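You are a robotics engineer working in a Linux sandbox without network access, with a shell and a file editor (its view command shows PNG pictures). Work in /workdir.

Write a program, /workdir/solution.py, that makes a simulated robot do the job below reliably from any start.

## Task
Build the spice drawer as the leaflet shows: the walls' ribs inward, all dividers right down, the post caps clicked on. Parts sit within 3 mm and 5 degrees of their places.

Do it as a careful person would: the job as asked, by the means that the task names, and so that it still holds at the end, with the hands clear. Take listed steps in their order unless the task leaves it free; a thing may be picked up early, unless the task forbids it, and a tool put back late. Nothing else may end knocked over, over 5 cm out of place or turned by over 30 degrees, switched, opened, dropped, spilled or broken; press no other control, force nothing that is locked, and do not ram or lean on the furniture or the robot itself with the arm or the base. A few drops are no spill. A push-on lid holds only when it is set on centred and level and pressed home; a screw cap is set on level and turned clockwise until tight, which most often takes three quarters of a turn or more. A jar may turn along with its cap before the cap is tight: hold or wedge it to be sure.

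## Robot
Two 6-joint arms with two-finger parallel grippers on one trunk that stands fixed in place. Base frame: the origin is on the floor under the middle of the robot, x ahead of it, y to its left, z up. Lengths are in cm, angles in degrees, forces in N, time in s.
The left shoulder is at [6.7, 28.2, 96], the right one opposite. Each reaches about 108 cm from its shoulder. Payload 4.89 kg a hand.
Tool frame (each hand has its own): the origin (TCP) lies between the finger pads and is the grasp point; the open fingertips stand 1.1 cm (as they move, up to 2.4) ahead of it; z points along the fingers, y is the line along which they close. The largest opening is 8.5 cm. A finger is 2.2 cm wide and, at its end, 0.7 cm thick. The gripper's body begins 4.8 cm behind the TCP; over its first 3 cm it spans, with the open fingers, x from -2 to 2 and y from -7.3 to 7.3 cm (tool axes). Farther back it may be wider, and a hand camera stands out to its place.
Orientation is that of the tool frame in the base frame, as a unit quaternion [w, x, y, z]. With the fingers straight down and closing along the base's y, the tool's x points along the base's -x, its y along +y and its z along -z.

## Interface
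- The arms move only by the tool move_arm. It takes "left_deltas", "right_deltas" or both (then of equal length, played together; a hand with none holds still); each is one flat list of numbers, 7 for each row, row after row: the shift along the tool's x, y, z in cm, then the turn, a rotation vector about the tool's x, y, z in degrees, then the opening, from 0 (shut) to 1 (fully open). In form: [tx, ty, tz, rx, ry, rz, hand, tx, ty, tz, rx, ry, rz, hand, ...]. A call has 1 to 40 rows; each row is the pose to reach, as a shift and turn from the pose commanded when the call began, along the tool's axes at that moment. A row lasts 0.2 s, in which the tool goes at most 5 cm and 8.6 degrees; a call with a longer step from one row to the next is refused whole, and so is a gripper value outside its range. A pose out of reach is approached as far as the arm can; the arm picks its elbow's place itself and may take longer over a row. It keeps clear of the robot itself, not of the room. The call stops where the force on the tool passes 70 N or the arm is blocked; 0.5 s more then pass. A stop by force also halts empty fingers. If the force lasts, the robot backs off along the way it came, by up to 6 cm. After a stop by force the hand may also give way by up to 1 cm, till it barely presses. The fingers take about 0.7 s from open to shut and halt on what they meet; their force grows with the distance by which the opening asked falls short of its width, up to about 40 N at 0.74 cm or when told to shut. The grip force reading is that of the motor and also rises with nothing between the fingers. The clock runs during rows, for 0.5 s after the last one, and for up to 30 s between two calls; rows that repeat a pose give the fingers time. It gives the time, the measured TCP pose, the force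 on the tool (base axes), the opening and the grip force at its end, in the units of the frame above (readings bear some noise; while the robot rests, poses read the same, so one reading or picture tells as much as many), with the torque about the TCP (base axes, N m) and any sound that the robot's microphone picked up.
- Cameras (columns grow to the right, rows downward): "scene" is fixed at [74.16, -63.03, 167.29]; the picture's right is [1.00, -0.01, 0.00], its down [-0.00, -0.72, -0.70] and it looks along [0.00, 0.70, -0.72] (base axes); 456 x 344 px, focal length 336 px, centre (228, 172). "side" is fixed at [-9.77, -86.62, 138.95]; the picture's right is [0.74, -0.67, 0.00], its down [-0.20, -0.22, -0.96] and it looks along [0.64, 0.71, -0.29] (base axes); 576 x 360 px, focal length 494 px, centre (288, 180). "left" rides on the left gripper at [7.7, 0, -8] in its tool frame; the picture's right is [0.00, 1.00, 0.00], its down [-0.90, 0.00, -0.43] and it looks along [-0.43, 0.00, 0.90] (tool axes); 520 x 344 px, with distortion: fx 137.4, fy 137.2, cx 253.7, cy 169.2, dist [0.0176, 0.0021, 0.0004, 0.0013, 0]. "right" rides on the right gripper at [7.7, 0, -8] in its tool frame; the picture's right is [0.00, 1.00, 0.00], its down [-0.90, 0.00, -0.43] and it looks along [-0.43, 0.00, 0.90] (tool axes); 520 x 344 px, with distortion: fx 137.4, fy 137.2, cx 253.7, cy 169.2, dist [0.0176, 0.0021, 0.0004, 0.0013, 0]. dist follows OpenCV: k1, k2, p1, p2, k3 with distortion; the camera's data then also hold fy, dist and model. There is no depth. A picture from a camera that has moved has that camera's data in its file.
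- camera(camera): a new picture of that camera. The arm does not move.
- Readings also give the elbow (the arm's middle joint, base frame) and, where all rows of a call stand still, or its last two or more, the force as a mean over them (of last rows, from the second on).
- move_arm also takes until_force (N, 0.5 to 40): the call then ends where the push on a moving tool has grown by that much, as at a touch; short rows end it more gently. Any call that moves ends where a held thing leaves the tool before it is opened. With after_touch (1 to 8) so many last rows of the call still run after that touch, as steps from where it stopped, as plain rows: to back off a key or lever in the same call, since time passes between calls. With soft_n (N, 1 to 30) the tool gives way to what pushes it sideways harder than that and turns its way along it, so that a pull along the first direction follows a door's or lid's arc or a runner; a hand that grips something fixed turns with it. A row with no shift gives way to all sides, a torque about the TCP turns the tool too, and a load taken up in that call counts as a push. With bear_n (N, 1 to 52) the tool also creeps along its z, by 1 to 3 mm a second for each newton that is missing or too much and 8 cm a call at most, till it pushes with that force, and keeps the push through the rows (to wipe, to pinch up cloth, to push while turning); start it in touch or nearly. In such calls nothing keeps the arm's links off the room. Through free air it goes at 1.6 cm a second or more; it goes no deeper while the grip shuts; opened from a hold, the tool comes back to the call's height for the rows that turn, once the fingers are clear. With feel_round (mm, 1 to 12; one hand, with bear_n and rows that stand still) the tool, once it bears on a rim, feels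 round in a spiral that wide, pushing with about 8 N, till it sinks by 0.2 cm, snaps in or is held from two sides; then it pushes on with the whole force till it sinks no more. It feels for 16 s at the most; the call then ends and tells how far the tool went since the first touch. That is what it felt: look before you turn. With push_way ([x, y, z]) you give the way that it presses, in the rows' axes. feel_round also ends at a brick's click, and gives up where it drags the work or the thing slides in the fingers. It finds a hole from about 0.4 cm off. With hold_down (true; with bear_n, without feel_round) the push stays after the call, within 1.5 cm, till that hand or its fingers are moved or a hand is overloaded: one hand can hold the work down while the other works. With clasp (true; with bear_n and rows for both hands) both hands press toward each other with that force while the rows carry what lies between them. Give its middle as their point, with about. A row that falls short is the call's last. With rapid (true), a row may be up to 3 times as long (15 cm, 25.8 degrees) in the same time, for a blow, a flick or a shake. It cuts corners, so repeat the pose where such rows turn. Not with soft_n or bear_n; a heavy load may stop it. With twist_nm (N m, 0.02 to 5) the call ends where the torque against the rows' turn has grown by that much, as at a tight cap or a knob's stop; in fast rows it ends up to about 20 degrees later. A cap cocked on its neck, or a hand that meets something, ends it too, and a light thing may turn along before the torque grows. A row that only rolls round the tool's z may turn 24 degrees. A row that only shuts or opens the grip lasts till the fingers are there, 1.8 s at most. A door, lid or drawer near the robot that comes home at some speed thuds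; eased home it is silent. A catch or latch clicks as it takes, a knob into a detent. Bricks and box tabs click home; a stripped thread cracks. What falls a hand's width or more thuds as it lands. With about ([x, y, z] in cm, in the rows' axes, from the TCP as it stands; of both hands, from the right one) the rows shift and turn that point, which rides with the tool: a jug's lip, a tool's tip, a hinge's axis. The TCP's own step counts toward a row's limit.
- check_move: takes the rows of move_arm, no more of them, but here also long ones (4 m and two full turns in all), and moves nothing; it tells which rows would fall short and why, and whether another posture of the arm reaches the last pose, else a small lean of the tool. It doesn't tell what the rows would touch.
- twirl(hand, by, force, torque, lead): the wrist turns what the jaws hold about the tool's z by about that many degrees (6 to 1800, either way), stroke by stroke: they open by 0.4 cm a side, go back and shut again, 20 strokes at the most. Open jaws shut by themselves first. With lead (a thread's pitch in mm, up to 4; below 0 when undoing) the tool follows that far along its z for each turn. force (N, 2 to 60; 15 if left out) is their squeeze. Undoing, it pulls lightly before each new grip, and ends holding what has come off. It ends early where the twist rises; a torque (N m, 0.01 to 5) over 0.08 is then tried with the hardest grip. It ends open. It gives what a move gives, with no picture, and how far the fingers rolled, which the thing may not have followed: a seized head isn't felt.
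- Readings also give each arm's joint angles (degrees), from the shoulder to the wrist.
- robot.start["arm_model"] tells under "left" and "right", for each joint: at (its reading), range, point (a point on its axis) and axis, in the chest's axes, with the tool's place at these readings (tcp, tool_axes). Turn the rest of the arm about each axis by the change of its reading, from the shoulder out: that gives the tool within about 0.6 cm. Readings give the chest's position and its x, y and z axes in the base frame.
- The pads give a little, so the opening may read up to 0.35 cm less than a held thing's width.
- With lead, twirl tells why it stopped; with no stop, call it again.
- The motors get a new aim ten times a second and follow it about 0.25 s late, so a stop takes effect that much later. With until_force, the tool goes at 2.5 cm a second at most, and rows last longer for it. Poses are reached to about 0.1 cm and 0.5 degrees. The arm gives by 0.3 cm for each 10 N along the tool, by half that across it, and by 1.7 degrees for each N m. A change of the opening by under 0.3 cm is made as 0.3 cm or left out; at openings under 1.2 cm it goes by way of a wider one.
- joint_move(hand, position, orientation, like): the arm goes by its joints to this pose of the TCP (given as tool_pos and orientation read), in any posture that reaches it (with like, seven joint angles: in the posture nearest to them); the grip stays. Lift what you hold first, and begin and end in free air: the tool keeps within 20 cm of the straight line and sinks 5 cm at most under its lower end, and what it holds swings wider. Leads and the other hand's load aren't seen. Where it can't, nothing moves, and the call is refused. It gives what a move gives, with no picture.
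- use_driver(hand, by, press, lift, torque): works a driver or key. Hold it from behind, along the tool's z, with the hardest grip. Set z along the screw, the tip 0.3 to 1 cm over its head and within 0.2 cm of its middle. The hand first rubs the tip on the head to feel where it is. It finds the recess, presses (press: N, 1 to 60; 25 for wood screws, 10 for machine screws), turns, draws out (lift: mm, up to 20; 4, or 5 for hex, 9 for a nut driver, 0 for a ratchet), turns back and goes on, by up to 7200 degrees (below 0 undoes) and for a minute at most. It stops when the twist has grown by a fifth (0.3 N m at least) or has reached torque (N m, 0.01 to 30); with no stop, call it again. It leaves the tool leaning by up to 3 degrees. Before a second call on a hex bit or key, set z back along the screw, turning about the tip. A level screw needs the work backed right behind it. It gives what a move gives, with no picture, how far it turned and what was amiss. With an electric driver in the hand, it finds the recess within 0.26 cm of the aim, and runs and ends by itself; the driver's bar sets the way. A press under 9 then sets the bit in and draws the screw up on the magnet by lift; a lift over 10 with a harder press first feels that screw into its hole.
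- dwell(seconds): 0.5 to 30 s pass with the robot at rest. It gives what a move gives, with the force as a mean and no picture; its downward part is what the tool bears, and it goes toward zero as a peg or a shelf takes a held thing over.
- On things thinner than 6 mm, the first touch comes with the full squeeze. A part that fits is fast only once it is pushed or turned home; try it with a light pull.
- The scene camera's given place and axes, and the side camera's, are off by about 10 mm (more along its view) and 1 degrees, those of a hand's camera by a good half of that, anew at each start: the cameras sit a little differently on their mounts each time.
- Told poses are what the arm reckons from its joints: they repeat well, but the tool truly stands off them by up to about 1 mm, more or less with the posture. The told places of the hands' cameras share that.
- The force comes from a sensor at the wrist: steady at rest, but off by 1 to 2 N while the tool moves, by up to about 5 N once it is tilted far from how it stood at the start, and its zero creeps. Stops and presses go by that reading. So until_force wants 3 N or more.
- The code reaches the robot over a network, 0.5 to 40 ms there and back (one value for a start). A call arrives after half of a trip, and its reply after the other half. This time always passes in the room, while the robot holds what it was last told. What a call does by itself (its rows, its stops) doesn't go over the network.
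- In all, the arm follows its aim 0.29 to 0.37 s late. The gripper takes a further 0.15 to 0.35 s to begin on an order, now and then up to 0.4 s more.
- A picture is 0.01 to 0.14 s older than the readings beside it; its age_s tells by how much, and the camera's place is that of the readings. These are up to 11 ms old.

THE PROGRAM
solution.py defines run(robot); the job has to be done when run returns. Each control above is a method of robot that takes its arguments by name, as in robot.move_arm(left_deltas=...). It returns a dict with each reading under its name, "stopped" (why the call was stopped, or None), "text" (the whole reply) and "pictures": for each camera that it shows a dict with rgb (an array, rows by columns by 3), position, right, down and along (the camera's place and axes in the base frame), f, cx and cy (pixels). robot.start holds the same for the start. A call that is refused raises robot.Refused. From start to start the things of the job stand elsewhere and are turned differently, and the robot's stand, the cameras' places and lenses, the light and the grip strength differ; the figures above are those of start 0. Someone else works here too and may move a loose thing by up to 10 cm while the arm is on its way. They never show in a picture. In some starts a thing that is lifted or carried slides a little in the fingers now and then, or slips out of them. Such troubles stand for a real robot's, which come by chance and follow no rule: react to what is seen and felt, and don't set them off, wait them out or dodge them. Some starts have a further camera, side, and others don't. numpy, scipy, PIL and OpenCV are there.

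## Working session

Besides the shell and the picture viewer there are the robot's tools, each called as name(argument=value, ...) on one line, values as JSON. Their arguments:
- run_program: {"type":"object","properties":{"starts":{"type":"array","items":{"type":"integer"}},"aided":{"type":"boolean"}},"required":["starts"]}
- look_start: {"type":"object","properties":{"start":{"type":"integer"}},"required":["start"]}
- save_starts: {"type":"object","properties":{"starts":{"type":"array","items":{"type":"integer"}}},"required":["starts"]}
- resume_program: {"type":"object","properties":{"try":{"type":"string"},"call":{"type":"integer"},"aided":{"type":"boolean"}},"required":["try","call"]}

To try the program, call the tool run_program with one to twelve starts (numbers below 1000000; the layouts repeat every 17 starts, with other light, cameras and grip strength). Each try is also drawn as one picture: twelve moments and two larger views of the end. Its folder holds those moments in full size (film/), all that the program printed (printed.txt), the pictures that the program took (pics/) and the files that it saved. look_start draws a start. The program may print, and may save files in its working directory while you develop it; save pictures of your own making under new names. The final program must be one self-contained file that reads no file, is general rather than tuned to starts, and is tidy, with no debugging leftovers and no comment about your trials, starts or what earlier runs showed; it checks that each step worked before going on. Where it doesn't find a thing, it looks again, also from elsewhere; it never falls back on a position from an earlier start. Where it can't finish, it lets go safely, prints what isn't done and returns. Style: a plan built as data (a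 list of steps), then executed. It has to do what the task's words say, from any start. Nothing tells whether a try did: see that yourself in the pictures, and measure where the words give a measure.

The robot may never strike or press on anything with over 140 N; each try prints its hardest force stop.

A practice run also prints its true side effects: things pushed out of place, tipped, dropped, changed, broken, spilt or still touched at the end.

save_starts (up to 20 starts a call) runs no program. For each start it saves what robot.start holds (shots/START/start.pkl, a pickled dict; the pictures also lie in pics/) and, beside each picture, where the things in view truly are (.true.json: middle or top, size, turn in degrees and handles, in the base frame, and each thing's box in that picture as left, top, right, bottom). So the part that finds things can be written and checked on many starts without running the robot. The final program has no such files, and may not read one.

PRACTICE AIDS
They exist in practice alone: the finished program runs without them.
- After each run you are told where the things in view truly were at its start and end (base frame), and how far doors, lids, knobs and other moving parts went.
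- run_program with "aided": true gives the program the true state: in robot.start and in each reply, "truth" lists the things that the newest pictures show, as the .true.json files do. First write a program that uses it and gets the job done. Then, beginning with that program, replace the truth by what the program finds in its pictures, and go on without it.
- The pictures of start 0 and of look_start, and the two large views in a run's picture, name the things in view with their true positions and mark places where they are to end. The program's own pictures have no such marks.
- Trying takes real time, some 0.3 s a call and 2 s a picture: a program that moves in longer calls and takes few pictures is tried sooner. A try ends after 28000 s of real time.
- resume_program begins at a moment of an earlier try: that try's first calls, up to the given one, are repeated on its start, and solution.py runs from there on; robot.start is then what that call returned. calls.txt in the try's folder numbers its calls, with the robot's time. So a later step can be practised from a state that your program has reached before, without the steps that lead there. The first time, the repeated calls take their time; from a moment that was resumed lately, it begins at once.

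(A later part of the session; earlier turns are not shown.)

```bash
cd /workdir; cat src/60_looking.py; cat /tmp/t_k.py; cat /tmp/t_186.py
```

```text
# ----------------------------------------------------------------------------------- looking
# How far a pose may be off, along and about the thing's own axes.

FLAT_DOUBT = (0.4, 0.4, 0.02, 0.02, 0.02, 1)
HOME_DOUBT = (0.2, 0.1, 0.4, 1, 1.5, 1)
MOUNT_DOUBT = (0.7,) * 6
SWAY_DOUBT = (0.08, 0.08, 0.05, 0.08, 0.08, 0.08)
SEEN = 0.3
BARS = (0.46, 0.44, 0.44, 0.4, 0.36, 0.33, SEEN)
BASE_ATTITUDES = shift(z=WORKTOP + 1.6) @ turn(z=np.arange(-30, 31, 5))

# Tool places of the survey on either side of the base: x, y, turn and forward tilt.
STATIONS = [(-8, 10, 0, 0), (-8, 26, 0, 0), (-8, 42, 0, 0), (2, 41, 0, 5), (2, 27, 0, 5),
            (8, 32, 0, 25), (4, 7, 0, 25), (-7, 7, 70, 0), (-7, 18, 150, 0), (-9, 35, 150, 0)]


def stands(part):
    """Whether a part stands straight on the worktop, on the base or in a rack."""
    return abs(part.pose[2, 2]) > 0.98 and lowest(part.boxes) < WORKTOP + 1.9


def loose_doubt(part):
    if part.kind is POST:
        return 0.5, 0.5, 0.5, 6, 6, 10
    if part.kind is CAP:
        return (0.5, 0.5, 0.002, 0.01, 0.01, 0.01) if stands(part) else (0.5, 0.5, 0.5, 8, 8, 0.01)
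    return (0.8, 0.4, 0.15, 4, 0.5, 1) if stands(part) else (0.8, 0.5, 0.5, 5, 2, 2)


def held_doubt(part):
    """The fingers leave a part free to turn about its y; pictures tell little of a cap's tilt."""
    return 0.4, 0.1, 0.4, 0.7, 1 if part.kind is CAP else 3, 0.7


def flips(part):
    """The ways round that a part may be; one that stands is not upside down."""
    return part.kind.flips[::1 + stands(part)]


def slides(kind):
    """Shifts of a part along itself, at which many of its edges would still fit."""
    return shift(x=1.46 * np.r_[-4:0, 1:5] if kind.plate else [-0.6, 0.6])


def attitudes(kind, fallen):
    """The ways a part may stand or lie, in families that are sought one by one."""
    def resting(levels, yaws, tips):
        poses = chain(turn(z=yaws), tips, shift(z=-kind.height / 2))
        poses = shift(z=WORKTOP - lowest(poses[:, None] @ kind.solids)) @ poses
        return chain(shift(z=levels), poses)

    if kind is CAP and not fallen:
        return [resting([0, 1.6], 0, np.eye(4))]
    if kind is CAP:
        return [resting([2.5, 8.9], 0, np.eye(4)),
                resting([0, 1.6], np.arange(0, 180, 15), turn(y=90)),
                resting([0, 1.6], np.arange(0, 360, 20), turn(y=[35, 60]))]
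    if kind is POST and fallen:
        return [resting([2.5, 5.6, 7.6], np.arange(0, 180, 9), turn(y=90)),
                resting([0, 1.6, 4.5], np.arange(0, 360, 12), turn(y=[45, 60, 75]))]
    if kind is POST:
        rolls = turn(z=[0, 22, 45, 67])
        return [resting([0, 0.4, 1.6], np.arange(0, 90, 15), np.eye(4)),
                resting([0], np.arange(0, 360, 12), chain(turn(y=28), rolls)),
                resting([0, 0.7], np.arange(0, 360, 10), turn(y=[70, 80])),
                resting([0, 0.8, 1.6], np.arange(0, 180, 9), turn(y=90))]
    if not fallen:
        return [resting([0.6], np.arange(-2.1, 2.2, 0.7), np.eye(4))]
    return [resting([0, 1.6], np.arange(0, 180, 2), np.eye(4)),
            resting([0, 1.6], np.arange(0, 180, 2), turn(x=90)),
            resting([5.6, 6.6, 7.6, 8.6], np.arange(0, 180, 2), turn(x=90)),
            resting([0.3], np.arange(0, 360, 3), turn(x=[20, 38, 55, 72]))]


def nearest(views, part, count=8):
    """The views that see the part's middle from closest by."""
    views = [view for view in views if view.shows(part.middle[None], 0 * UP, NOTHING)[0]] or views
    return sorted(views, key=lambda view: length(spot(view.pose) - part.middle))[:count]


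class Scene(Cell):
    """Finds the parts and keeps track of them."""

    def __init__(self, robot):
        super().__init__(robot)
        self.built, self.doubted, self.sought = [], [], None

    def shoot(self, arm):
        picture = self.robot.camera(camera=arm.name)["pictures"][arm.name]
        arm.view = View(picture, arm, np.concatenate([one.boxes() for one in self.arms]))
        return arm.view

    def tour(self, arm, poses):
        """Takes a picture from each of the tool poses that the arm can get to."""
        views = []
        for pose in poses:
            if self.room(arm, pose[None], alone=True)[0] > 1:
                self.travel(arm, pose)
                views.append(self.shoot(arm))
        return views

    def survey(self, stray=0):
        views = []
        for arm in self.arms:
            x, y, yaw, tilt = (STATIONS + stray * self.random.uniform(
                (-4, -4, -25, 0), (2, 4, 25, 15), (len(STATIONS), 4))).T
            stations = shift(x, y * arm.side, 15) @ turn(z=-yaw * arm.side) @ turn(y=-tilt) @ DOWN
            arm.grip(WIDEST)
            views += self.tour(arm, self.layout @ stations)
            self.park(arm)
        return views

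    def find_base(self):
        for y in (36, 22):
            views = [view for arm in self.arms for view in
                     self.tour(arm, [shift(54, y * arm.side, WORKTOP + 26) @ turn(y=-25) @ DOWN])]
            field = EdgeField(views, (40, -60), (120, 60), pitch=0.5, blur=2.5)
            poses = field.candidates(BASE, BASE_ATTITUDES, count=5, spacing=3)
            marks = []
            for pose in poses:
                base = Thing(BASE, pose)
                for view in views:
                    view.mount = Thing(None, np.eye(4))
                refine({base: (2, 2, 0.01, 0.01, 0.01, 3), **{v.mount: MOUNT_DOUBT for v in views}},
                       views, NOTHING, (6, 4, 3, 2, 1.5))
                marks.append((quality(base, views, NOTHING), base))
            mark, base = max(marks, key=lambda pair: pair[0])
            if mark > 0.42:
                return base
        raise Trouble("the base is not to be seen")

    def calibrate(self, views):
        """Finds how each camera sits on its hand and how it tints its pictures, and brings both
        arms' readings to agree."""
        seen = []
        for arm in self.arms:
            own = [view for view in views if view.mount is arm.mount]
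            fits = []
            for reaches in ((16, 12, 10, 8, 6, 4), (10, 8, 6, 6, 4, 4), (6, 5, 4)):
                base, arm.mount.pose = Thing(BASE, self.base.pose), np.eye(4)
                refine({base: (2, 2, 0.04, 0.01, 0.01, 3), arm.mount: MOUNT_DOUBT}, own, NOTHING,
                       (*reaches, 3, 2, 1.5, 1.5))
                fits.append((quality(base, own, NOTHING), base.pose, arm.mount.pose))
            mark, pose, arm.mount.pose = max(fits, key=lambda fit: fit[0])
            if mark < 0.45:
                raise Trouble(f"the {arm.name} camera does not show the base well")
            arm.gains *= 220 / white(Thing(BASE, pose), own)
            seen.append(pose)
        self.base.pose = seen[0] @ from_twist(to_twist(between(*seen)) / 2)
        for arm, pose in zip(self.arms, seen):
            change = self.base.pose @ np.linalg.inv(pose)
            arm.bias, arm.aim = change @ arm.bias, change @ arm.aim
            for view in views:
                if view.mount is arm.mount:
                    view.told = change @ view.told

    def get_bearings(self):
        """Finds the base, calibrates the cameras on it and finds all the parts."""
        base = self.find_base()
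        self.base, self.layout = base, base.pose
        self.fixed = self.layout @ np.array([box((-22, 25), 200, (-2, 8.5)), *FURNITURE])
        views = self.survey()
        self.calibrate(views)
        self.layout = base.pose
        self.fixed = self.layout @ np.concatenate([FURNITURE, STANDS])
        self.parts = []
        self.take_stock(views)
        if self.missing():
            del views
            self.take_stock(self.survey(stray=1))

    def shape(self, without=None):
        """The base with what is built on it."""
        shape = BASE
        for kind, number in self.built:
            if (kind, number) != without:
                shape = shape.joined(kind, HOMES[kind][number])
        return shape

    def find_frame(self, views):
        """Fits the base to new views, and seeks it farther off if it has been moved."""
        others, middle = self.solids([self.base]), spot(self.base.pose)[:2]
        fits = [Thing(self.base.kind, self.base.pose)]
        marks = [settle(fits[0], FLAT_DOUBT, views, others, 3)]
        if marks[0] < SEEN:
            field = EdgeField(views, middle - 14, middle + 14, pitch=0.5, blur=2.5)
            for pose in field.candidates(self.base.kind, BASE_ATTITUDES, count=4, spacing=2):
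                fits.append(Thing(self.base.kind, pose))
                marks.append(settle(fits[-1], np.multiply(FLAT_DOUBT, 2), views, self.fixed, 3))
        if max(marks) < 0.8 * SEEN:
            raise Lost("the base is not to be seen")
        self.base.pose = fits[np.argmax(marks)].pose

    def missing(self):
        kinds = [kind for kind, homes in HOMES.items() for _ in homes]
        for kind in [part.kind for part in self.parts] + [kind for kind, _ in self.built]:
            kinds.remove(kind)
        return kinds

    def take_stock(self, views):
        """Checks the known parts in the views of a survey and seeks the missing ones."""
        self.doubted = []
        for part in list(self.parts):
            near, others, former = nearest(views, part), self.solids([part]), copy.copy(part)
            if reconsider(part, loose_doubt(part), near, others, 2, slides(part.kind)) < SEEN:
                self.parts.remove(part)
                self.doubted.append(former)
        middle = spot(self.layout)[:2]
        for kinds in (WALLS + DIVIDERS, [CAP], [POST]):
            if set(kinds) & set(self.missing()):
                known = self.solids()[len(self.fixed):]
                self.detect(EdgeField(views, middle - (26, 58), middle + (24, 52), known=known),
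                            kinds)

    def reinstate(self, views):
        """Takes back the doubted parts that turn out to have been merely covered."""
        for part in map(copy.copy, self.doubted):
            near, others = nearest(views, part), self.solids()
            settle(part, loose_doubt(part), near, others, 2)
            confirmed, shown = evidence(part, part.kind.edges, near, others)
            if confirmed >= SEEN * shown and self.possible(part.kind, part.pose[None])[0]:
                self.parts.append(part)

    def guesses(self, field, kinds, fallen):
        """Families of likely poses for the missing ones of these kinds, each best first."""
        kinds = [kind for kind in kinds if kind in self.missing()]
        families = [(kind, field.candidates(kind, poses, 400))
                    for kind in kinds for poses in attitudes(kind, fallen)]
        if fallen and kinds and kinds[0].plate:
            lines = field.lines(120)
            points = spot(chain(lines, shift(x=np.linspace(-4, 4, 5))))
            new = lines[inside(points, swollen(self.solids(), 0.3)).reshape(-1, 5).sum(1) < 3]
            families += [(kind, field.plates(kind, new[k:32:2])) for kind in kinds for k in (0, 1)]
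        return [(kind, poses[right_colour(kind, poses, field.views)]) for kind, poses in families]

    def possible(self, kind, poses):
        """At which of the poses a missing part of this kind has room, and something to rest on."""
        things = self.solids()[len(self.fixed):]
        known = np.concatenate([self.layout @ FURNITURE, things])
        supports = np.concatenate([self.layout @ FURNITURE[:1], self.layout @ STANDS, things,
                                   *(part.boxes for part in self.doubted)])
        boxes = poses[:, None] @ kind.solids
        cores = boxes[:, :1] @ box(0.85 if kind.plate else 1, 1, 1)
        depth = spot(between(self.layout, cores))[:, 0, 0]
        return ((clearance(cores, known) > min(-0.5, -0.35 * kind.width))
                & (clearance(shift(z=-1) @ boxes, supports, 0.1) < 0)
                & (lowest(cores) > WORKTOP - 0.5) & (depth > -20) & (depth < 22.3)
                & (kind in self.missing()))

    def rank(self, part, views, bar):
        """How much speaks for a guess; nothing if too few of its edges are confirmed and new."""
        others = self.solids()
        mark = novelty(part, views, others)
        if mark < bar or not right_colour(part.kind, part.pose[None], views, others)[0]:
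            return 0
        return (mark + agreement(part, part.kind.edges, views, others)) * part.kind.length ** 0.5

    def detect(self, field, kinds):
        """Takes on the best fitting guesses for missing parts, one by one. While none fits well
        enough, the search grows wider and the bar lower."""
        families, pool, misses = self.guesses(field, kinds, False), [], 0
        while misses < len(BARS) and any(kind in self.missing() for kind in kinds):
            for k, (kind, poses) in enumerate(families):
                poses = poses[self.possible(kind, poses)]
                families[k] = kind, poses[4:]
                for pose in poses[:4]:
                    part = Thing(kind, pose)
                    settle(part, loose_doubt(part), nearest(field.views, part, 6), self.solids(),
                           1, flips(part))
                    pool.append(part)
            pool = [part for part in pool if self.possible(part.kind, part.pose[None])[0]]
            ranks = [self.rank(part, nearest(field.views, part), BARS[misses]) for part in pool]
            if any(ranks):
                part = pool.pop(np.argmax(ranks))
                near, others = nearest(field.views, part), self.solids()
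                if misses > 1:
                    reconsider(part, loose_doubt(part), near, others, 1, slides(part.kind))
                settle(part, loose_doubt(part), near, others, 6, flips(part))
                self.parts.append(part)
                self.reinstate(field.views)
            else:
                misses += 1
                if misses == 2:
                    families += self.guesses(field, kinds, True)

    def insight(self, view, thing, solids):
        """What a view would tell about a thing's pose, as an information matrix."""
        edges = thing.kind.edges[::len(thing.kind.edges) // 120 + 1]
        points, directions = placed(edges, thing.pose)
        seen = view.shows(points, directions, solids)
        rates = view.slant(points[seen], directions[seen])[3]
        levers = leverage(thing.pose, points[seen],
                          rates * np.minimum(1, 10 / (length(rates)[:, None] + 1e-9)))
        return levers.T @ levers

    def look(self, arm, things, count, views=(), avoid=()):
        """Takes pictures of the things from places that tell most about the first of them."""
        views, solids = list(views), self.solids()
        known = [sum((self.insight(view, thing, solids) for view in views),
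                     np.diag([4.0, 4, 4, 0.1, 0.1, 0.1])) for thing in things]
        poses = self.vantages(arm, things[0], avoid)
        gains = []
        for pose, boxes in zip(poses, arm.sweep(poses, arm.opening)):
            view = copy.copy(arm.view)
            view.told, view.arms = pose @ CAMERA, np.concatenate([boxes, self.other(arm).boxes()])
            gains.append([self.insight(view, thing, solids) for thing in things])
        count += len(views)
        for _ in range(min(count + 2, len(poses))):
            if len(views) == count:
                break
            worth = np.linalg.slogdet(np.array(known) + gains)[1] @ (1, 0.3)[:len(things)]
            angles = arm.posture(poses)[0] - arm.posture(arm.aim)[0]
            best = np.argmax(worth - 0.8 * length(angles))
            try:
                self.travel(arm, poses[best], counts=(0, 30))
                views.append(self.shoot(arm))
                known = np.array(known) + gains[best]
            except NoWay:
                pass
            poses, gains = np.delete(poses, best, 0), np.delete(gains, best, 0)
        if not views:
            raise NoWay(f"the {arm.name} camera cannot get a view of a {things[0].kind.name}")
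        return views

    def vantages(self, arm, thing, avoid):
        """Free tool poses from which the hand's camera has the thing before it."""
        heading, tilt, yaw, across, above, distance = self.random.uniform(
            (-130, 0, -160, -0.7, -0.6, 0), (130, 60, 160, 0.7, 0.05, 1), (1500, 6)).T
        distance = 12 + 0.15 * thing.kind.length + 25 * distance ** 2
        poses = turn(z=heading) @ turn(y=-tilt) @ turn(z=yaw - heading) @ DOWN
        sight = shift(*(unit(vector(across, above, 1)) * distance[:, None]).T)
        poses = shift(*(thing.middle - spot(poses @ CAMERA @ sight)).T) @ poses
        poses = poses[arm.posture(poses)[1]]
        poses = poses[self.room(arm, poses, alone=True) > 2]
        if len(avoid):
            poses = poses[clearance(arm.sweep(poses, arm.opening), avoid, 5) > 4.5]
        return poses[:90]
exec(open('/workdir/dev/first.py').read())
SIB={LONG_WALL:SHORT_WALL,SHORT_WALL:LONG_WALL,LONG_DIVIDER:CROSS_DIVIDER,CROSS_DIVIDER:LONG_DIVIDER}
TRUE=[(LONG_DIVIDER,y,0) for y in (21.5,25.1,28.7)]+[(LONG_WALL,y,0) for y in (32.3,35.9)]+[(CROSS_DIVIDER,-y,0) for y in (21.5,25.1,28.7,32.3)]+[(SHORT_WALL,-y,180) for y in (35.9,39.5)]
jobs=[('044_start186',77.3,-7)]+sorted(glob.glob('/workdir/runs/04[1]_*/s00[45]?.pkl')+glob.glob('/workdir/runs/037_*/s00[45]?.pkl')+glob.glob('/workdir/runs/02[679]_*/s00[45]?.pkl'))
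for job in jobs[int(sys.argv[1])::2]:
    if isinstance(job,tuple):
        B,V=first(*job,stock=False); plates=[Thing(k,B.layout@shift(7,y,-1.05)@turn(z=a)) for k,y,a in TRUE]; name=job[0]
    else:
        d=pickle.load(open(job,'rb')); V=sviews(d); B=restore(Builder(Mock(0)),d); plates=[p for p in B.parts if p.kind.plate]; B.parts=[]; name=job[14:-10]
    rows=[]
    for p in plates:
        out=[]
        for others in (B.solids(),np.concatenate([B.solids(),*(q.boxes for q in plates if q is not p)])):
            near=nearest(V,p); q=Thing(p.kind,p.pose); settle(q,loose_doubt(q),near,others,2)
            r=Thing(SIB[p.kind],q.pose); settle(r,loose_doubt(r),near,others,2,chain(shift(x=[-3,3]),flips(r)))
            e,f=(np.array(evidence(x,x.kind.edges,near,others)) for x in (q,r))
            out+=[(e-f)@(1,-t) for t in (0.15,0.25)]+[(e[0]/e[1])/(f[0]/f[1])]
        rows.append((p.kind.name,out))
    for k in SIB: 
        A=np.array([o for n,o in rows if n==k.name]); print(k.name.replace(' ','_'),name,*A.min(0).round(2),flush=True)
exec(open('/workdir/dev/first.py').read())
_rank=Scene.rank; LOG=[]
def rank(s,part,views,bar):
    r=_rank(s,part,views,bar); LOG.append((len(s.parts),r,part.kind.name,to_twist(between(s.layout,part.pose)).round(1),novelty(part,views,s.solids()),agreement(part,part.kind.edges,views,s.solids()),bar)); return r
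Scene.rank=rank
B,V=first('044_start186',77.3,-7)
for p in B.parts: print(p.kind.name,p.middle,to_twist(between(B.layout,p.pose)),round(quality(p,nearest(V,p),B.solids([p])),2))
for n in range(11):
    L=sorted([l for l in LOG if l[0]==n],key=lambda l:-l[1])[:5]; print('pick',n)
    for l in L: print('   ',round(l[1],2),l[2],l[3],round(l[4],2),round(l[5],2),l[6])
```

```bash
cd /workdir; cat src/75_building.py; cat src/80_plan.py
```

```text
# ---------------------------------------------------------------------------------- building

# How far a home may truly lie from where it is seen: along the part, across it, and askew,
# which is across at its +x end and the opposite way at its -x end.
OFFSETS = np.vstack([(0, 0, 0), np.random.default_rng(0).normal(0, (0.14, 0.08, 0.05), (500, 3))])

# The heights at which the ends of a plate have just passed the tops of the posts, walls and
# ribs, and those at which a caught end would show at the latest.
ENTERED = (6.5, 4.5)
STAGES = (6.5, 5.5, 4.5, 3.5)

# How a part may stand proud of its home.
RAISED = np.concatenate([shift(z=[0.8, 1.6, 2.5]), shift(z=0.8) @ turn(y=[-4, 4])])


def chances(end):
    """For each offset tried and each true one, the chance that an end of a part goes in;
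    end 0 stands for both."""
    if end == 0:
        return chances(1) * chances(-1)
    along, across, askew = np.moveaxis(OFFSETS[:, None] - OFFSETS, -1, 0)
    return expit((0.12 - end * along) / 0.03) * expit((0.09 - abs(across + end * askew)) / 0.02)


class Builder(Handler):
    """Puts the drawer together."""

    def __init__(self, robot):
        super().__init__(robot)
        self.due = []

    def assign(self, kind, numbers):
        """The loose part and the home that are easiest to pair, with a view to the others.
        Parts that lie on the base or on top of something go first."""
        parts = [part for part in self.parts if part.kind is kind]
        if not parts:
            raise Lost(f"a {kind.name} is missing")
        taking = np.array([self.costs(part, part.pose) for part in parts]) + GRASPS[kind].flaws
        setting = np.array([self.costs(parts[0], self.base.pose @ HOMES[kind][number])
                            for number in numbers])
        costs = np.minimum((taking[:, None] + setting).min((2, 3)),
                           np.minimum(taking.min((1, 2)), 20)[:, None] + 2 * AWKWARD)
        costs[[self.in_the_way(part) for part in parts]] -= 100
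        i, j = min(zip(*linear_sum_assignment(costs)), key=costs.__getitem__)
        return parts[i], numbers[j]

    def in_the_way(self, part):
        below = shift(z=-np.arange(0.6, 10))[:, None] @ part.boxes
        others = [other.boxes for other in (self.base, *self.parts) if other is not part]
        return clearance(below, np.concatenate(others)).min() < -0.3

    def lower(self, arm, tool, height):
        """Lowers the held part from a height over a tool pose. Returns None once it is down,
        else the height at which it was blocked and the end that caught, if that is felt."""
        arm.glide(arm.line(shift(z=height) @ tool, 0.1))
        free = arm.pitch
        for stage in [stage for stage in STAGES if stage < height and arm.held.kind.plate]:
            left = arm.feel(shift(z=stage) @ tool, 8)
            if arm.reply["stopped"]:
                return stage + left, 0
            if abs(arm.pitch - free) > 0.35:
                return stage + 0.5 if stage in ENTERED else np.inf, np.sign(free - arm.pitch)
        left = arm.feel(shift(z=-0.3) @ tool, 8) - 0.3
        return (left, 0) if left > 0.53 else None

    def insert(self, arm, home):
        """Lowers the held part into its home; where it is blocked, tries the likeliest offsets."""
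        kind = arm.held.kind
        for _ in range(3):
            place, rise = self.hover(arm, home)
            height, offset, belief = rise - 0.5, 0, np.ones(len(OFFSETS))
            for _ in range(8):
                along, across, askew = OFFSETS[offset]
                jog = shift(along, across) @ turn(z=np.degrees(2 * askew / max(kind.length, 6)))
                tool = self.tool_at(arm, place @ jog)
                block = self.lower(arm, tool, height)
                if block is None:
                    return place
                height, end = block[0] + 0.5, block[1]
                if height > rise:
                    break
                arm.feel(shift(z=height) @ tool, 15)
                belief *= 1 - chances(end)[offset]
                offset = np.argmax(chances(0) @ belief)
            arm.feel(shift(z=rise) @ tool, 15)
        raise Trouble(f"a {kind.name} does not go in")

    def tamp(self, part, home):
        """Presses on the top of a part with shut fingers, and checks that it is right down."""
        kind = part.kind
        for x in (-0.25 * kind.length, 0.25 * kind.length) if kind.plate else (0,):
            crown = shift(x, 0, kind.top)
            tools, solids = shift(z=0.6) @ part.pose @ crown @ TAMPS, self.solids()
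            costs = np.array([awkwardness(arm, tools, 0, solids, 3) + 6 * (1 + tools[:, 2, 2])
                              for arm in self.arms])
            if np.isinf(costs.min()):
                raise Trouble(f"no hand can press on a {kind.name}")
            arm, best = np.unravel_index(costs.argmin(), costs.shape)
            arm, level = self.arms[arm], (self.base.pose @ home @ crown @ TAMPS[best])[2, 3]
            arm.grip(0)
            self.travel(arm, shift(z=3) @ tools[best])
            arm.feel(shift(z=level - tools[best][2, 3] - 0.5) @ tools[best], 4)
            height = arm.press(55 if kind is CAP else 20)[2, 3] - level
            arm.glide(arm.line(shift(z=3) @ tools[best], 0.3))
            if not -0.5 < height < 0.25:
                raise Trouble(f"a {kind.name} does not go right down")

    def astray(self, part, place):
        """How far a part's edges are from their place at the most, sideways and upward."""
        points = part.kind.edges[:, :3]
        offsets = carry(part.pose, points) - carry(self.base.pose @ place, points)
        return length(offsets[:, :2]).max(), offsets[:, 2].max()

    def confirm(self, arm, part, place):
        """Looks whether a part that was let go is in its place, and presses it down if need be."""
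        other = self.other(arm)
        views = self.look(other, [part, self.base], 1, [self.shoot(arm), self.shoot(other)])
        mark = self.measure(part, HOME_DOUBT, views, RAISED)
        aside, above = self.astray(part, place)
        if mark < SEEN / 2 or aside > 0.8:
            raise Lost(f"a {part.kind.name} is not in its place")
        if above > 0.25 or part.kind is CAP:
            self.tamp(part, place)

    def install(self, kind, numbers):
        """Builds in a part of this kind at each of these homes."""
        self.due += [(kind, number) for number in numbers if (kind, number) not in self.due]
        self.catch_up()

    def vacant(self):
        return [home for home in self.due if home not in self.built]

    def catch_up(self):
        """Fills the homes that are due and empty, the earliest first."""
        while todo := self.vacant():
            kind = todo[0][0]
            part, number = self.assign(kind, [n for other, n in todo if other is kind])
            self.clear_home(part, HOMES[kind][number])
            arm = self.fetch(part, HOMES[kind][number])
            clicks = arm.clicks
            place = self.insert(arm, HOMES[kind][number])
            arm.press(35 if kind is CAP else 8)
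            self.let_go(arm)
            part.pose, self.sought = self.base.pose @ place, None
            if kind is not CAP or arm.clicks == clicks:
                self.confirm(arm, part, place)
            self.parts.remove(part)
            self.built.append((kind, number))
            self.base.kind = self.shape()

    def clear_home(self, part, home):
        """Moves other loose parts out of the home that this one is to go to."""
        way = shift(z=np.arange(0.5, 9, 2))[:, None] @ self.base.pose @ home @ part.kind.solids
        for other in list(self.parts):
            if other is not part and clearance(way, other.boxes).min() < 0.3:
                self.move_aside(other)

    def stage_caps(self):
        """Puts the caps that lie behind or before the base onto it."""
        for cap in [part for part in self.parts if part.kind is CAP]:
            x, y, _ = spot(between(self.base.pose, cap.pose))
            if abs(x) > 14 and abs(y) < 21:
                spots = shift(x=-5, y=np.sign(y) * np.array([5, -5, 0]))
                boxes = (shift(z=3) @ self.base.pose @ spots)[:, None] @ swollen(CAP.solids, 1)
                rest = spots[np.argmax(clearance(boxes, self.solids([self.base]), 3))]
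                self.leave(self.fetch(cap, rest), rest)

    def slide(self, distance):
        """Moves the frame by its near wall till it is that much nearer than it was laid out."""
        goal = self.layout @ shift(x=-min(distance, max(self.layout[0, 3] - 71.5, 0)))
        grasps, wall = GRASPS[LONG_WALL], HOMES[LONG_WALL][0]
        costs = np.array([sum(grasps.costs(arm, pose @ wall, self.solids([self.base]))[0]
                              for pose in (self.base.pose, goal)) for arm in self.arms])
        costs += 5 * grasps.flaws
        arm, grasp = np.unravel_index(costs.argmin(), costs.shape)
        arm, handle = self.arms[arm], wall @ grasps.tools[grasp]
        arm.grip(grasps.opening)
        self.travel(arm, self.base.pose @ handle @ shift(z=-APPROACH))
        self.find_frame([self.shoot(arm)])
        self.make_way(arm, (goal @ handle)[None])
        self.clasp(arm, self.base.pose @ handle, LONG_WALL.width)
        for _ in range(4):
            if self.shove(arm, goal) < 0.1:
                break
        self.let_go(arm)
        self.find_frame([self.shoot(arm)])
        if length(spot(self.base.pose) - spot(goal)) > 0.5:
            raise Trouble("the frame did not follow the hand")

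    def shove(self, arm, goal):
        """Moves the gripped frame toward a pose, with what lies on it. Returns how far its
        edges are then seen to be from there."""
        before, grip = self.base.pose, between(arm.pose, self.base.pose)
        arm.feel(toward(before, goal) @ between(before, arm.aim), 25, 0.1)
        self.base.pose = toward(before, arm.pose @ grip)
        for part in self.parts:
            if inside(spot(shift(z=-1) @ part.pose)[None], before @ BASE.solids)[0]:
                part.pose = self.base.pose @ between(before, part.pose)
        self.find_frame([self.shoot(arm)])
        return self.astray(Thing(BASE, goal), np.eye(4))[0]

    def review(self, views):
        """Checks the built parts in the views of a survey. One that is out of place counts as
        loose again. Returns the homes in which no part is seen."""
        unseen = []
        for kind, number in list(self.built):
            home = HOMES[kind][number]
            part = Thing(kind, self.base.pose @ home)
            self.base.kind = self.shape(without=(kind, number))
            mark = reconsider(part, HOME_DOUBT, nearest(views, part), self.solids(), 2, RAISED)
            aside, above = self.astray(part, home)
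            if mark < 0.6 * SEEN:
                unseen.append((kind, number))
            elif aside > 0.5 or above > 0.35:
                self.parts.append(part)
            else:
                continue
            self.built.remove((kind, number))
        self.base.kind = self.shape()
        return unseen

    def search_homes(self, views):
        """Takes on the missing parts that have dropped into their homes."""
        for kind, number in self.vacant():
            part = Thing(kind, self.base.pose @ HOMES[kind][number])
            known = any(length(other.middle - part.middle) < 2 for other in self.parts)
            if kind in self.missing() and not known:
                near, others = nearest(views, part), self.solids()
                if reconsider(part, HOME_DOUBT, near, others, 2, RAISED) > 1.3 * SEEN:
                    settle(part, HOME_DOUBT, near, others, 2, kind.flips[::2])
                    self.parts.append(part)

    def look_round(self, stray):
        """Surveys the work place and brings what is known of every part up to date. A part that
        sits loosely in its home is pressed down."""
        views = self.survey(stray)
        self.find_frame(nearest(views, self.base))
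        unseen = self.review(views)
        self.search_homes(views)
        self.take_stock(views)
        for kind, number in self.vacant():
            places = HOMES[kind][number] @ kind.spins
            sitting = [(part, place) for part in self.parts if part.kind is kind for place in places
                       if np.less(self.astray(part, place), (0.5, 1.2)).all()]
            if sitting:
                self.tamp(*sitting[0])
                self.parts.remove(sitting[0][0])
            if sitting or ((kind, number) in unseen and kind in self.missing()):
                self.built.append((kind, number))
                self.base.kind = self.shape()

    def check(self):
        """Looks the whole drawer over and mends what is amiss."""
        for stray in (0, 1, 1):
            self.free_hands()
            self.look_round(stray)
            if not self.vacant():
                return
            self.catch_up()
        raise Trouble("the parts do not stay in their places")

    def recover(self, stray):
        """Frees the hands and looks round afresh."""
        if self.sought in self.parts and not any(arm.held for arm in self.arms):
            self.parts.remove(self.sought)
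        self.free_hands()
        if self.parts or self.built:
            self.look_round(stray)

    def attempt(self, action, *details, tries=10):
        """Carries out a step of the plan; after trouble, recovers and goes on with it."""
        for number in range(tries):
            try:
                if number:
                    self.recover(stray=number > 1)
                return action(self, *details)
            except SETBACKS as trouble:
                if number == tries - 1:
                    raise
                print(f"Looking round to go on, as {trouble}.")
# -------------------------------------------------------------------------------------- plan

PLAN = [
    ("find the base and the parts", Builder.get_bearings),
    ("fetch the caps from behind the base", Builder.stage_caps),
    ("set in the four posts", Builder.install, POST, [0, 1, 2, 3]),
    ("slide in the near long wall", Builder.install, LONG_WALL, [0]),
    ("draw the frame within reach", Builder.slide, 10),
    ("slide in the far long wall", Builder.install, LONG_WALL, [1]),
    ("slide in the short walls", Builder.install, SHORT_WALL, [0, 1]),
    ("push the frame part of the way back", Builder.slide, 3.5),
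    ("click on the four caps", Builder.install, CAP, [0, 1, 2, 3]),
    ("slide in the long dividers", Builder.install, LONG_DIVIDER, [0, 1, 2]),
    ("slide in the cross dividers", Builder.install, CROSS_DIVIDER, [0, 1, 2, 3]),
    ("look the drawer over", Builder.check),
    ("push the drawer back to where the base lay", Builder.slide, 0),
]


def run(robot):
    builder = Builder(robot)
    for number, (_, action, *details) in enumerate(PLAN):
        try:
            builder.attempt(action, *details)
        except SETBACKS as trouble:
            print(f"Stopped, as {trouble}. Not done:", "; ".join(step[0] for step in PLAN[number:]))
            break
    try:
        builder.free_hands()
    except SETBACKS as trouble:
        print(f"The hands are not clear, as {trouble}.")
```

```bash
cd /workdir; python3 - <<'E'
import numpy as np
rows={}
for l in open('/tmp/k.txt'):
    p=l.split()
    if len(p)==8 and p[0] in('long_wall','short_wall','long_divider','cross_divider'):
        rows.setdefault(p[0],[]).append([float(x) for x in p[2:]])
for k,v in rows.items():
    v=np.array(v); print(k,len(v),v.min(0),np.median(v,0))
E
cat runs/044_start188/printed.txt | head -40; wc -l runs/044_start188/calls.txt; ls runs/044_start188; ls runs/044_start188/pics | wc -l
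```

```text
long_wall 23 [24.61  8.11  1.02 22.51  8.81  1.  ] [51.13 36.42  1.04 49.86 38.01  1.04]
short_wall 22 [ 6.88 19.01  1.13  4.29 18.89  1.14] [17.425 27.025  1.16  19.81  29.085  1.175]
long_divider 22 [55.9  39.5   1.08 43.01 23.61  0.92] [115.265 101.69    1.25  100.82   81.72    1.115]
cross_divider 22 [-2.14 15.29  1.19  0.98 20.78  1.27] [17.945 34.765  1.275 19.125 39.755  1.39 ]
Looking round to go on, as a cap does not go in.
Looking round to go on, as a cap does not go in.
Looking round to go on, as a cap does not go in.
Looking round to go on, as a cap does not go in.
Looking round to go on, as a cap does not go in.
Looking round to go on, as a cap does not go in.
Looking round to go on, as a cap does not go in.
Looking round to go on, as a cap does not go in.
Looking round to go on, as a cap does not go in.
Stopped, as a cap does not go in. Not done: click on the four caps; slide in the long dividers; slide in the cross dividers; look the drawer over; push the drawer back to where the base lay
2079 runs/044_start188/calls.txt
calls.txt
film
film.png
pics
printed.txt
solution.py
984
```

```bash
cd /workdir; cat src/70_handling.py
```

```text
# ---------------------------------------------------------------------------------- handling
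# A place is a pose in the base's axes.

AWKWARD = 6
PARTED = 11

# How a part may have slid between the fingers, in tool axes.
SLIPS = np.concatenate([shift(z=1) @ turn(y=[-16, -12, -8, -4, 4, 8, 12, 16]) @ shift(z=-1),
                        shift(x=[-1, 1, 0, 0, 0], z=[0, 0, -1, 1, 2])])


def stances(part):
    """A part's pose and, for a leaning plate, the pose to which it tips upright on its foot."""
    if not part.kind.plate or abs(part.pose[2, 2]) < 0.7:
        return [part.pose]
    foot = part.pose @ shift(z=part.kind.height * (part.pose[2, 2] < 0))
    lean = np.degrees(np.arctan(foot[2, 1] / foot[2, 2]))
    return [part.pose, foot @ turn(x=-lean) @ between(foot, part.pose)]


class Handler(Scene):
    """Takes parts up and sets them down."""

    def costs(self, part, pose, grasps=None, without=()):
        """For each arm and grasp, the cost of taking the part from a pose or setting it there."""
        grasps, solids = grasps or GRASPS[part.kind], self.solids([part, *without])
        return np.array([grasps.costs(arm, pose, solids)[0] for arm in self.arms])

    def rests(self, part, count=40):
        """Free places on or beside the base where a part can be left for a while."""
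        kind = part.kind
        x, y, yaw = grid(np.arange(-15, 7, 3), np.arange(-42, 43, 6), np.arange(0, 360, 45))
        level = np.where((abs(x) < 10) & (abs(y) < 13), 0, -1.6)
        stance = shift(z=1.4) @ turn(y=90) @ shift(z=-3.5) if kind is POST else np.eye(4)
        places = shift(x, y, level) @ turn(z=yaw) @ stance
        places = places[(yaw < 360 / len(kind.spins)) | (kind is POST)]
        boxes = (shift(z=1.2) @ self.base.pose @ places)[:, None] @ kind.solids
        inland = spot(between(self.layout, boxes))[:, 0, 0] > -15.5
        places = places[inland & (clearance(boxes, self.solids([part])) > 1.15)]
        order = np.argsort(length(spot(places)) + self.random.uniform(0, 12, len(places)))
        return places[order[:count]]

    def scheme(self, part, place):
        """The arm, set of grasps and grasp that take a part up for a place, and the rest that
        it needs on the way for a new grip, if any. Where no hand can take it, the nearer arm
        comes with no grasps."""
        grasps = GRASPS[part.kind]
        taking = self.costs(part, part.pose) + grasps.flaws
        setting = self.costs(part, self.base.pose @ place)
        options = [(taking + setting, grasps, None)]
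        if options[0][0].min() > AWKWARD and np.isfinite(taking.min()):
            for rest in self.rests(part):
                resting = self.costs(part, self.base.pose @ rest)
                onward = (resting + grasps.flaws + setting).min() + 2
                options.append((taking + resting + onward, grasps, rest))
        if all(np.isinf(costs.min()) for costs, *_ in options):
            onward = np.minimum(setting.min(1, keepdims=True), AWKWARD)[::-1]
            options = [(self.costs(part, part.pose, grasps) + grasps.flaws + onward, grasps, None)
                       for grasps in RESCUES[part.kind]]
        costs, grasps, rest = min(options, key=lambda option: option[0].min())
        if np.isinf(costs.min()):
            return self.arms[int(part.middle[1] < 0)], None, None, None
        arm, grasp = np.unravel_index(costs.argmin(), costs.shape)
        return self.arms[arm], grasps, grasp, rest

    def graspable(self, part, pose, without=()):
        return any(np.isfinite(self.costs(part, pose, grasps, without).min())
                   for grasps in RESCUES[part.kind])

    def escapes(self, part):
        """The courses, to a stance and then level, that lead a part to where it can be gripped.
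        Those on which it has to ride up a little, long ones and those to far off come later."""
        solids = self.solids([part])
        distance, lift, heading = grid((3, 5, 8, 12, 16), (0.3, 1), range(0, 360, 30))
        ways = spot(turn(z=heading) @ shift(x=distance))
        x, y, _ = carry(np.linalg.inv(self.layout), part.middle + ways).T
        flaws = 200 * lift + distance + 5 * np.maximum(np.minimum(x, ways[:, 0]), 0)
        order = [k for k in np.argsort(flaws, kind="stable") if x[k] > -15 and y[k] < 42]
        for stance in stances(part):
            for way, rise in zip(ways[order], lift[order]):
                poses = shift(*np.linspace(0, way, 9).T) @ stance
                room = clearance((shift(z=rise) @ poses)[:, None] @ part.kind.solids, solids)
                if (room.min() > min(room[0], 0) - 0.15
                        and self.graspable(part, shift(*(0.8 * way)) @ stance)):
                    yield np.array([part.pose, *poses[::2]])

    def drag(self, part):
        """Bears on a wedged part with a shut hand and draws it to where it can be gripped.
        Returns False if there is no way to do so."""
        solids, upmost = self.solids([part]), np.argmax(abs(part.pose[2, :3]))
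        crown = part.kind.solids[0] @ shift(*np.eye(3)[upmost] * np.sign(part.pose[2, upmost]))
        tamps = shift(z=0.3) @ np.concatenate([TAMPS, SIDE_TAMPS])
        flaws = np.r_[20 * (1 + TAMPS[:, 2, 2]), [3] * len(SIDE_TAMPS)]
        for course in self.escapes(part):
            stages = shift(*spot(course @ crown).T)
            costs = flaws + [sum(awkwardness(arm, stage @ tamps, 0, solids, 3) for stage in stages)
                             for arm in self.arms]
            if np.isfinite(costs.min()):
                break
        else:
            return False
        arm, best = np.unravel_index(costs.argmin(), costs.shape)
        arm, tools = self.arms[arm], stages @ tamps[best]
        arm.grip(0)
        self.travel(arm, tools[0] @ shift(z=-4))
        self.make_way(arm, tools)
        arm.feel(tools[0] @ shift(z=1.2), 4)
        if not arm.reply["stopped"]:
            raise Lost(f"a {part.kind.name} is not where it was")
        for way in np.diff(spot(tools[[0, 1, -1]]), axis=0) * (1, 1, 0):
            if length(way) > 0.1:
                arm.wipe(way, 12)
        self.back_out(arm, 3)
        settle(part, loose_doubt(part), self.look(arm, [part], 3), solids, 2,
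               between(part.pose, course))
        return True

    def move_aside(self, part):
        """Takes a loose part to a rest."""
        rests = self.rests(part)
        if not len(rests):
            raise Trouble(f"there is no room to set a {part.kind.name} down")
        rest = min(rests, key=lambda rest: self.costs(part, self.base.pose @ rest).min())
        self.leave(self.fetch(part, rest), rest)

    def unwedge(self, part):
        """Makes room for the fingers at a part, by moving it or a loose neighbour."""
        if self.drag(part):
            return
        gaps = {other: clearance(part.boxes[None], other.boxes)[0] for other in self.parts}
        near = [other for other in sorted(gaps, key=gaps.get) if other is not part
                and gaps[other] < 2.4 and self.graspable(other, other.pose)]
        for hindering in [[other] for other in near] + [near]:
            if hindering and self.graspable(part, part.pose, hindering):
                return self.move_aside(hindering[0])
        raise Lost(f"no hand can take a {part.kind.name} from where it lies")

    def locate(self, part, views):
        """Fits a loose part to new views of it."""
        others = self.solids([part])
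        mark = settle(part, loose_doubt(part), views, others, 3)
        confirmed, shown = evidence(part, part.kind.outline, views[-1:], others)
        if mark < SEEN or confirmed < 0.2 * shown - 3:
            raise Lost(f"a {part.kind.name} is not where it was")
        part.pose = shift(z=max(WORKTOP - lowest(part.boxes), 0)) @ part.pose

    def inspect(self, arm, part, count=2, avoid=()):
        """Looks closely at a loose part to find its pose and which way up it is."""
        views = self.look(arm, [part], count, avoid=avoid)
        if part.kind is not CAP and not stands(part):
            settle(part, loose_doubt(part), views, self.solids([part]), 2, part.kind.flips)
        self.locate(part, views)
        if part.kind is CAP and upturned(part, views, self.solids([part])):
            part.pose = part.pose @ CAP.flips[1]
        return views

    def clasp(self, arm, tool, width):
        """Moves in along the fingers and shuts them on something of that width. Where that
        fails, draws the hand back the way it came."""
        start, opening = arm.aim, arm.opening
        arm.glide(arm.line(tool @ shift(z=-3), 0.4))
        if arm.feel(tool, 6, 0.15) < 0.35:
            arm.grip(0)
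            if max(width - 0.5, 0.3) < arm.gap < width + 0.3:
                return
            arm.grip(max(opening, arm.gap + 1))
        arm.feel(start, 10, 0.3)
        raise Lost(f"the {arm.name} hand missed its grip")

    def seize(self, arm, part, grasps, tool, views):
        """Grips a part with the tool at a pose in the part's axes. These are then spun so that
        the fingers close along its y."""
        arm.grip(grasps.opening)
        back = PARTED if self.other(arm).held else APPROACH
        self.travel(arm, part.pose @ tool @ shift(z=-back))
        self.locate(part, [*views, self.shoot(arm)])
        self.clasp(arm, part.pose @ tool, grasps.width)
        spin = part.kind.spins[np.argmax(abs(between(tool, part.kind.spins)[:, 1, 1]).round(3))]
        arm.held, arm.hold, part.pose = part, between(tool, spin), part.pose @ spin

    def take(self, arm, part, grasps, grasp, views):
        solids = self.solids([part])
        spin = grasps.costs(arm, part.pose, solids)[1][grasp]
        self.seize(arm, part, grasps, spin @ grasps.tools[grasp], views)
        if arm.feel(shift(z=headroom(part.kind, part.pose, solids)) @ arm.aim, 20, 0.2) > 0.5:
            raise Trouble(f"a {part.kind.name} is stuck")

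    def meeting(self, giver, place):
        """A tool pose at which the other hand can take the held part over for a place, and that
        hand's pose in the part's axes."""
        part, taker = giver.held, self.other(giver)
        grasps, giving = GRASPS[part.kind], np.linalg.inv(giver.hold)
        tools, way = chain(part.kind.spins, grasps.tools), shift(z=np.linspace(0, -PARTED, 4))
        setting = grasps.costs(taker, self.base.pose @ place, self.solids([part]))[0]
        room = clearance(tools[:, None] @ chain(way, hand_boxes(grasps.opening)),
                         chain(giving, way, hand_boxes(giver.gap)))
        costs = np.resize(np.minimum(setting, 2 * AWKWARD) + grasps.flaws, len(tools))
        costs += np.where(room > 0.2, 2 / np.maximum(room, 0.2), np.inf)

        middles = self.random.uniform((-13, -10, 12), (-3, 10, 24), (6000, 3))
        turns = Rotation.random(len(middles), 0).as_rotvec(degrees=True)
        poses = self.layout @ from_twist(np.c_[middles, turns]) @ shift(z=-part.kind.height / 2)
        poses = poses[np.isfinite(giver.strain(poses[:, None] @ giving @ way).max(1))]
        for tool in tools[np.argsort(costs)[:min(60, np.isfinite(costs).sum())]]:
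            out, into = poses[:, None] @ giving @ way, poses[:, None] @ tool @ way
            strain = (giver.strain(out) + taker.strain(into)).max(1) + 0.05 * poses[:, 2, 3]
            for k in np.argsort(strain)[:min(30, np.isfinite(strain).sum())]:
                apart = clearance(taker.sweep(into[k], WIDEST)[:, :4],
                                  np.concatenate(giver.sweep(out[k], WIDEST)), 5)
                rooms = self.room(giver, out[k], alone=True), self.room(taker, into[k], alone=True)
                if np.min(rooms) > 2 and apart.min() > 4:
                    return out[k, 0], tool
        raise NoWay(f"the hands cannot meet to pass a {part.kind.name}")

    def hand_over(self, giver, place):
        """Passes the held part to the other hand, in a grip for the place. Returns that arm."""
        part, taker = giver.held, self.other(giver)
        for _ in range(3):
            pose, tool = self.meeting(giver, place)
            self.park(taker)
            self.travel(giver, pose)
            views = self.inspect(taker, part, 3, giver.boxes())
            before, giver.hold = giver.hold, between(giver.pose, part.pose)
            if length(to_twist(between(before, giver.hold))[3:]) < 15:
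                self.seize(taker, part, GRASPS[part.kind], tool, views)
                self.let_go(giver, PARTED)
                self.park(giver)
                return taker
        raise Trouble(f"it is not clear which way up a {part.kind.name} is")

    def fetch(self, part, place):
        """Takes a part up with a grip that suits the place. Returns the arm."""
        for _ in range(6):
            self.sought = part
            views = self.inspect(self.scheme(part, place)[0], part)
            arm, grasps, grasp, rest = self.scheme(part, place)
            if not grasps:
                self.unwedge(part)
                continue
            self.take(arm, part, grasps, grasp, views)
            if rest is not None:
                self.leave(arm, rest)
                continue
            if grasps is not GRASPS[part.kind] or np.isinf(self.aim_at(arm, place)[1]):
                arm = self.hand_over(arm, place)
            if np.isfinite(self.aim_at(arm, place)[1]):
                return arm
            self.put_aside(arm)
        raise Trouble(f"no good grip on a {part.kind.name} was found")

    def aim_at(self, arm, place):
        """The place as the held part is best turned for it, that turn's cost and the headroom."""
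        part = arm.held
        places, solids = place @ part.kind.spins, self.solids([part])
        rise = headroom(part.kind, self.base.pose @ place, solids)
        costs = awkwardness(arm, self.tool_at(arm, places), GRASPS[part.kind].opening, solids, rise)
        return places[costs.argmin()], costs.min(), rise

    def tool_at(self, arm, place):
        return self.base.pose @ place @ np.linalg.inv(arm.hold)

    def hover(self, arm, place):
        """Holds the part over a place and measures it against the base with both cameras.
        Returns the place as the part is turned for it, and the height."""
        part = arm.held
        for _ in range(3):
            place, cost, rise = self.aim_at(arm, place)
            if np.isinf(cost):
                raise Trouble(f"the grip on a {part.kind.name} does not suit its place")
            tools = shift(z=[rise, rise / 2, 0]) @ self.tool_at(arm, place)
            way = self.sweep(arm, np.array([*tools, tools[-1] @ shift(z=-APPROACH)]))
            self.travel(arm, tools[0])
            views = self.look(self.other(arm), [part, self.base], 2, [self.shoot(arm)],
                              np.concatenate(way))
            slips = between(arm.hold, SLIPS @ arm.hold)
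            if self.measure(part, held_doubt(part), views, slips) < SEEN / 2:
                raise Lost(f"a {part.kind.name} is not where it was gripped")
            arm.hold = between(arm.pose, part.pose)
            miss = to_twist(between(tools[-1], self.tool_at(arm, place)))
            if length(miss[:3]) < 1 and length(miss[3:]) < 4:
                return place, rise
        raise Trouble(f"a {part.kind.name} does not hold still in the fingers")

    def measure(self, part, doubt, views, moves):
        """Fits a part and the base together, so that their offset comes out precisely. Returns
        the quality of the part's fit."""
        self.find_frame(views)
        reconsider(part, doubt, views, self.solids([part]), 5, moves)
        doubts = {part: doubt, self.base: FLAT_DOUBT}
        for view in views[1:]:
            view.mount = Thing(None, view.mount.pose)
            doubts[view.mount] = SWAY_DOUBT
        refine(doubts, views, self.solids([part, self.base]), (2, 1.5, 1.5))
        return quality(part, views, self.solids([part]))

    def let_go(self, arm, back=APPROACH):
        arm.held = None
        arm.grip(arm.gap + 1)
        arm.feel(arm.aim @ shift(z=-back), 10, 0.3)

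    def leave(self, arm, rest):
        """Sets the held part down at a rest."""
        rest = self.hover(arm, rest)[0]
        tool = self.tool_at(arm, rest)
        arm.glide(arm.line(shift(z=1.5) @ tool, 0.3))
        if arm.feel(shift(z=-0.3) @ tool, 4) > 0.8:
            raise Trouble("something is in the way of a part being set down")
        arm.held.pose = self.base.pose @ rest
        self.let_go(arm)

    def put_aside(self, arm):
        """Gets rid of the held part at a rest: the proper way, or else as it hangs in the fingers.
        With no way to a rest, it goes straight down till it touches."""
        part, rests = arm.held, self.rests(arm.held)
        costs = np.array([self.aim_at(arm, rest)[1] for rest in rests])
        for rest in rests[np.argsort(costs)[:2]]:
            try:
                return self.leave(arm, rest)
            except Trouble:
                if not arm.held:
                    raise
        foot = vector(*part.middle[:2], lowest(part.boxes))
        tools = shift(*(spot(self.base.pose @ rests) + 2 * UP - foot).T) @ arm.aim
        for tool in tools[self.room(arm, tools) > 0.8][:1]:
            with contextlib.suppress(NoWay):
                self.travel(arm, tool)
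        arm.feel(shift(z=WORKTOP - lowest(part.boxes)) @ arm.aim, 4, 0.2)
        return self.let_go(arm)

    def free_hands(self):
        for arm in self.arms:
            if not arm.held and arm.opening < arm.gap - 0.3:
                arm.grip(arm.gap + 1.5)
            if arm.held or arm.aim[2, 3] < WORKTOP + 18:
                self.back_out(arm)
        for arm in self.arms:
            if arm.held:
                self.put_aside(arm)
        for arm in sorted(self.arms, key=lambda arm: -arm.aim[2, 3]):
            self.park(arm)
```

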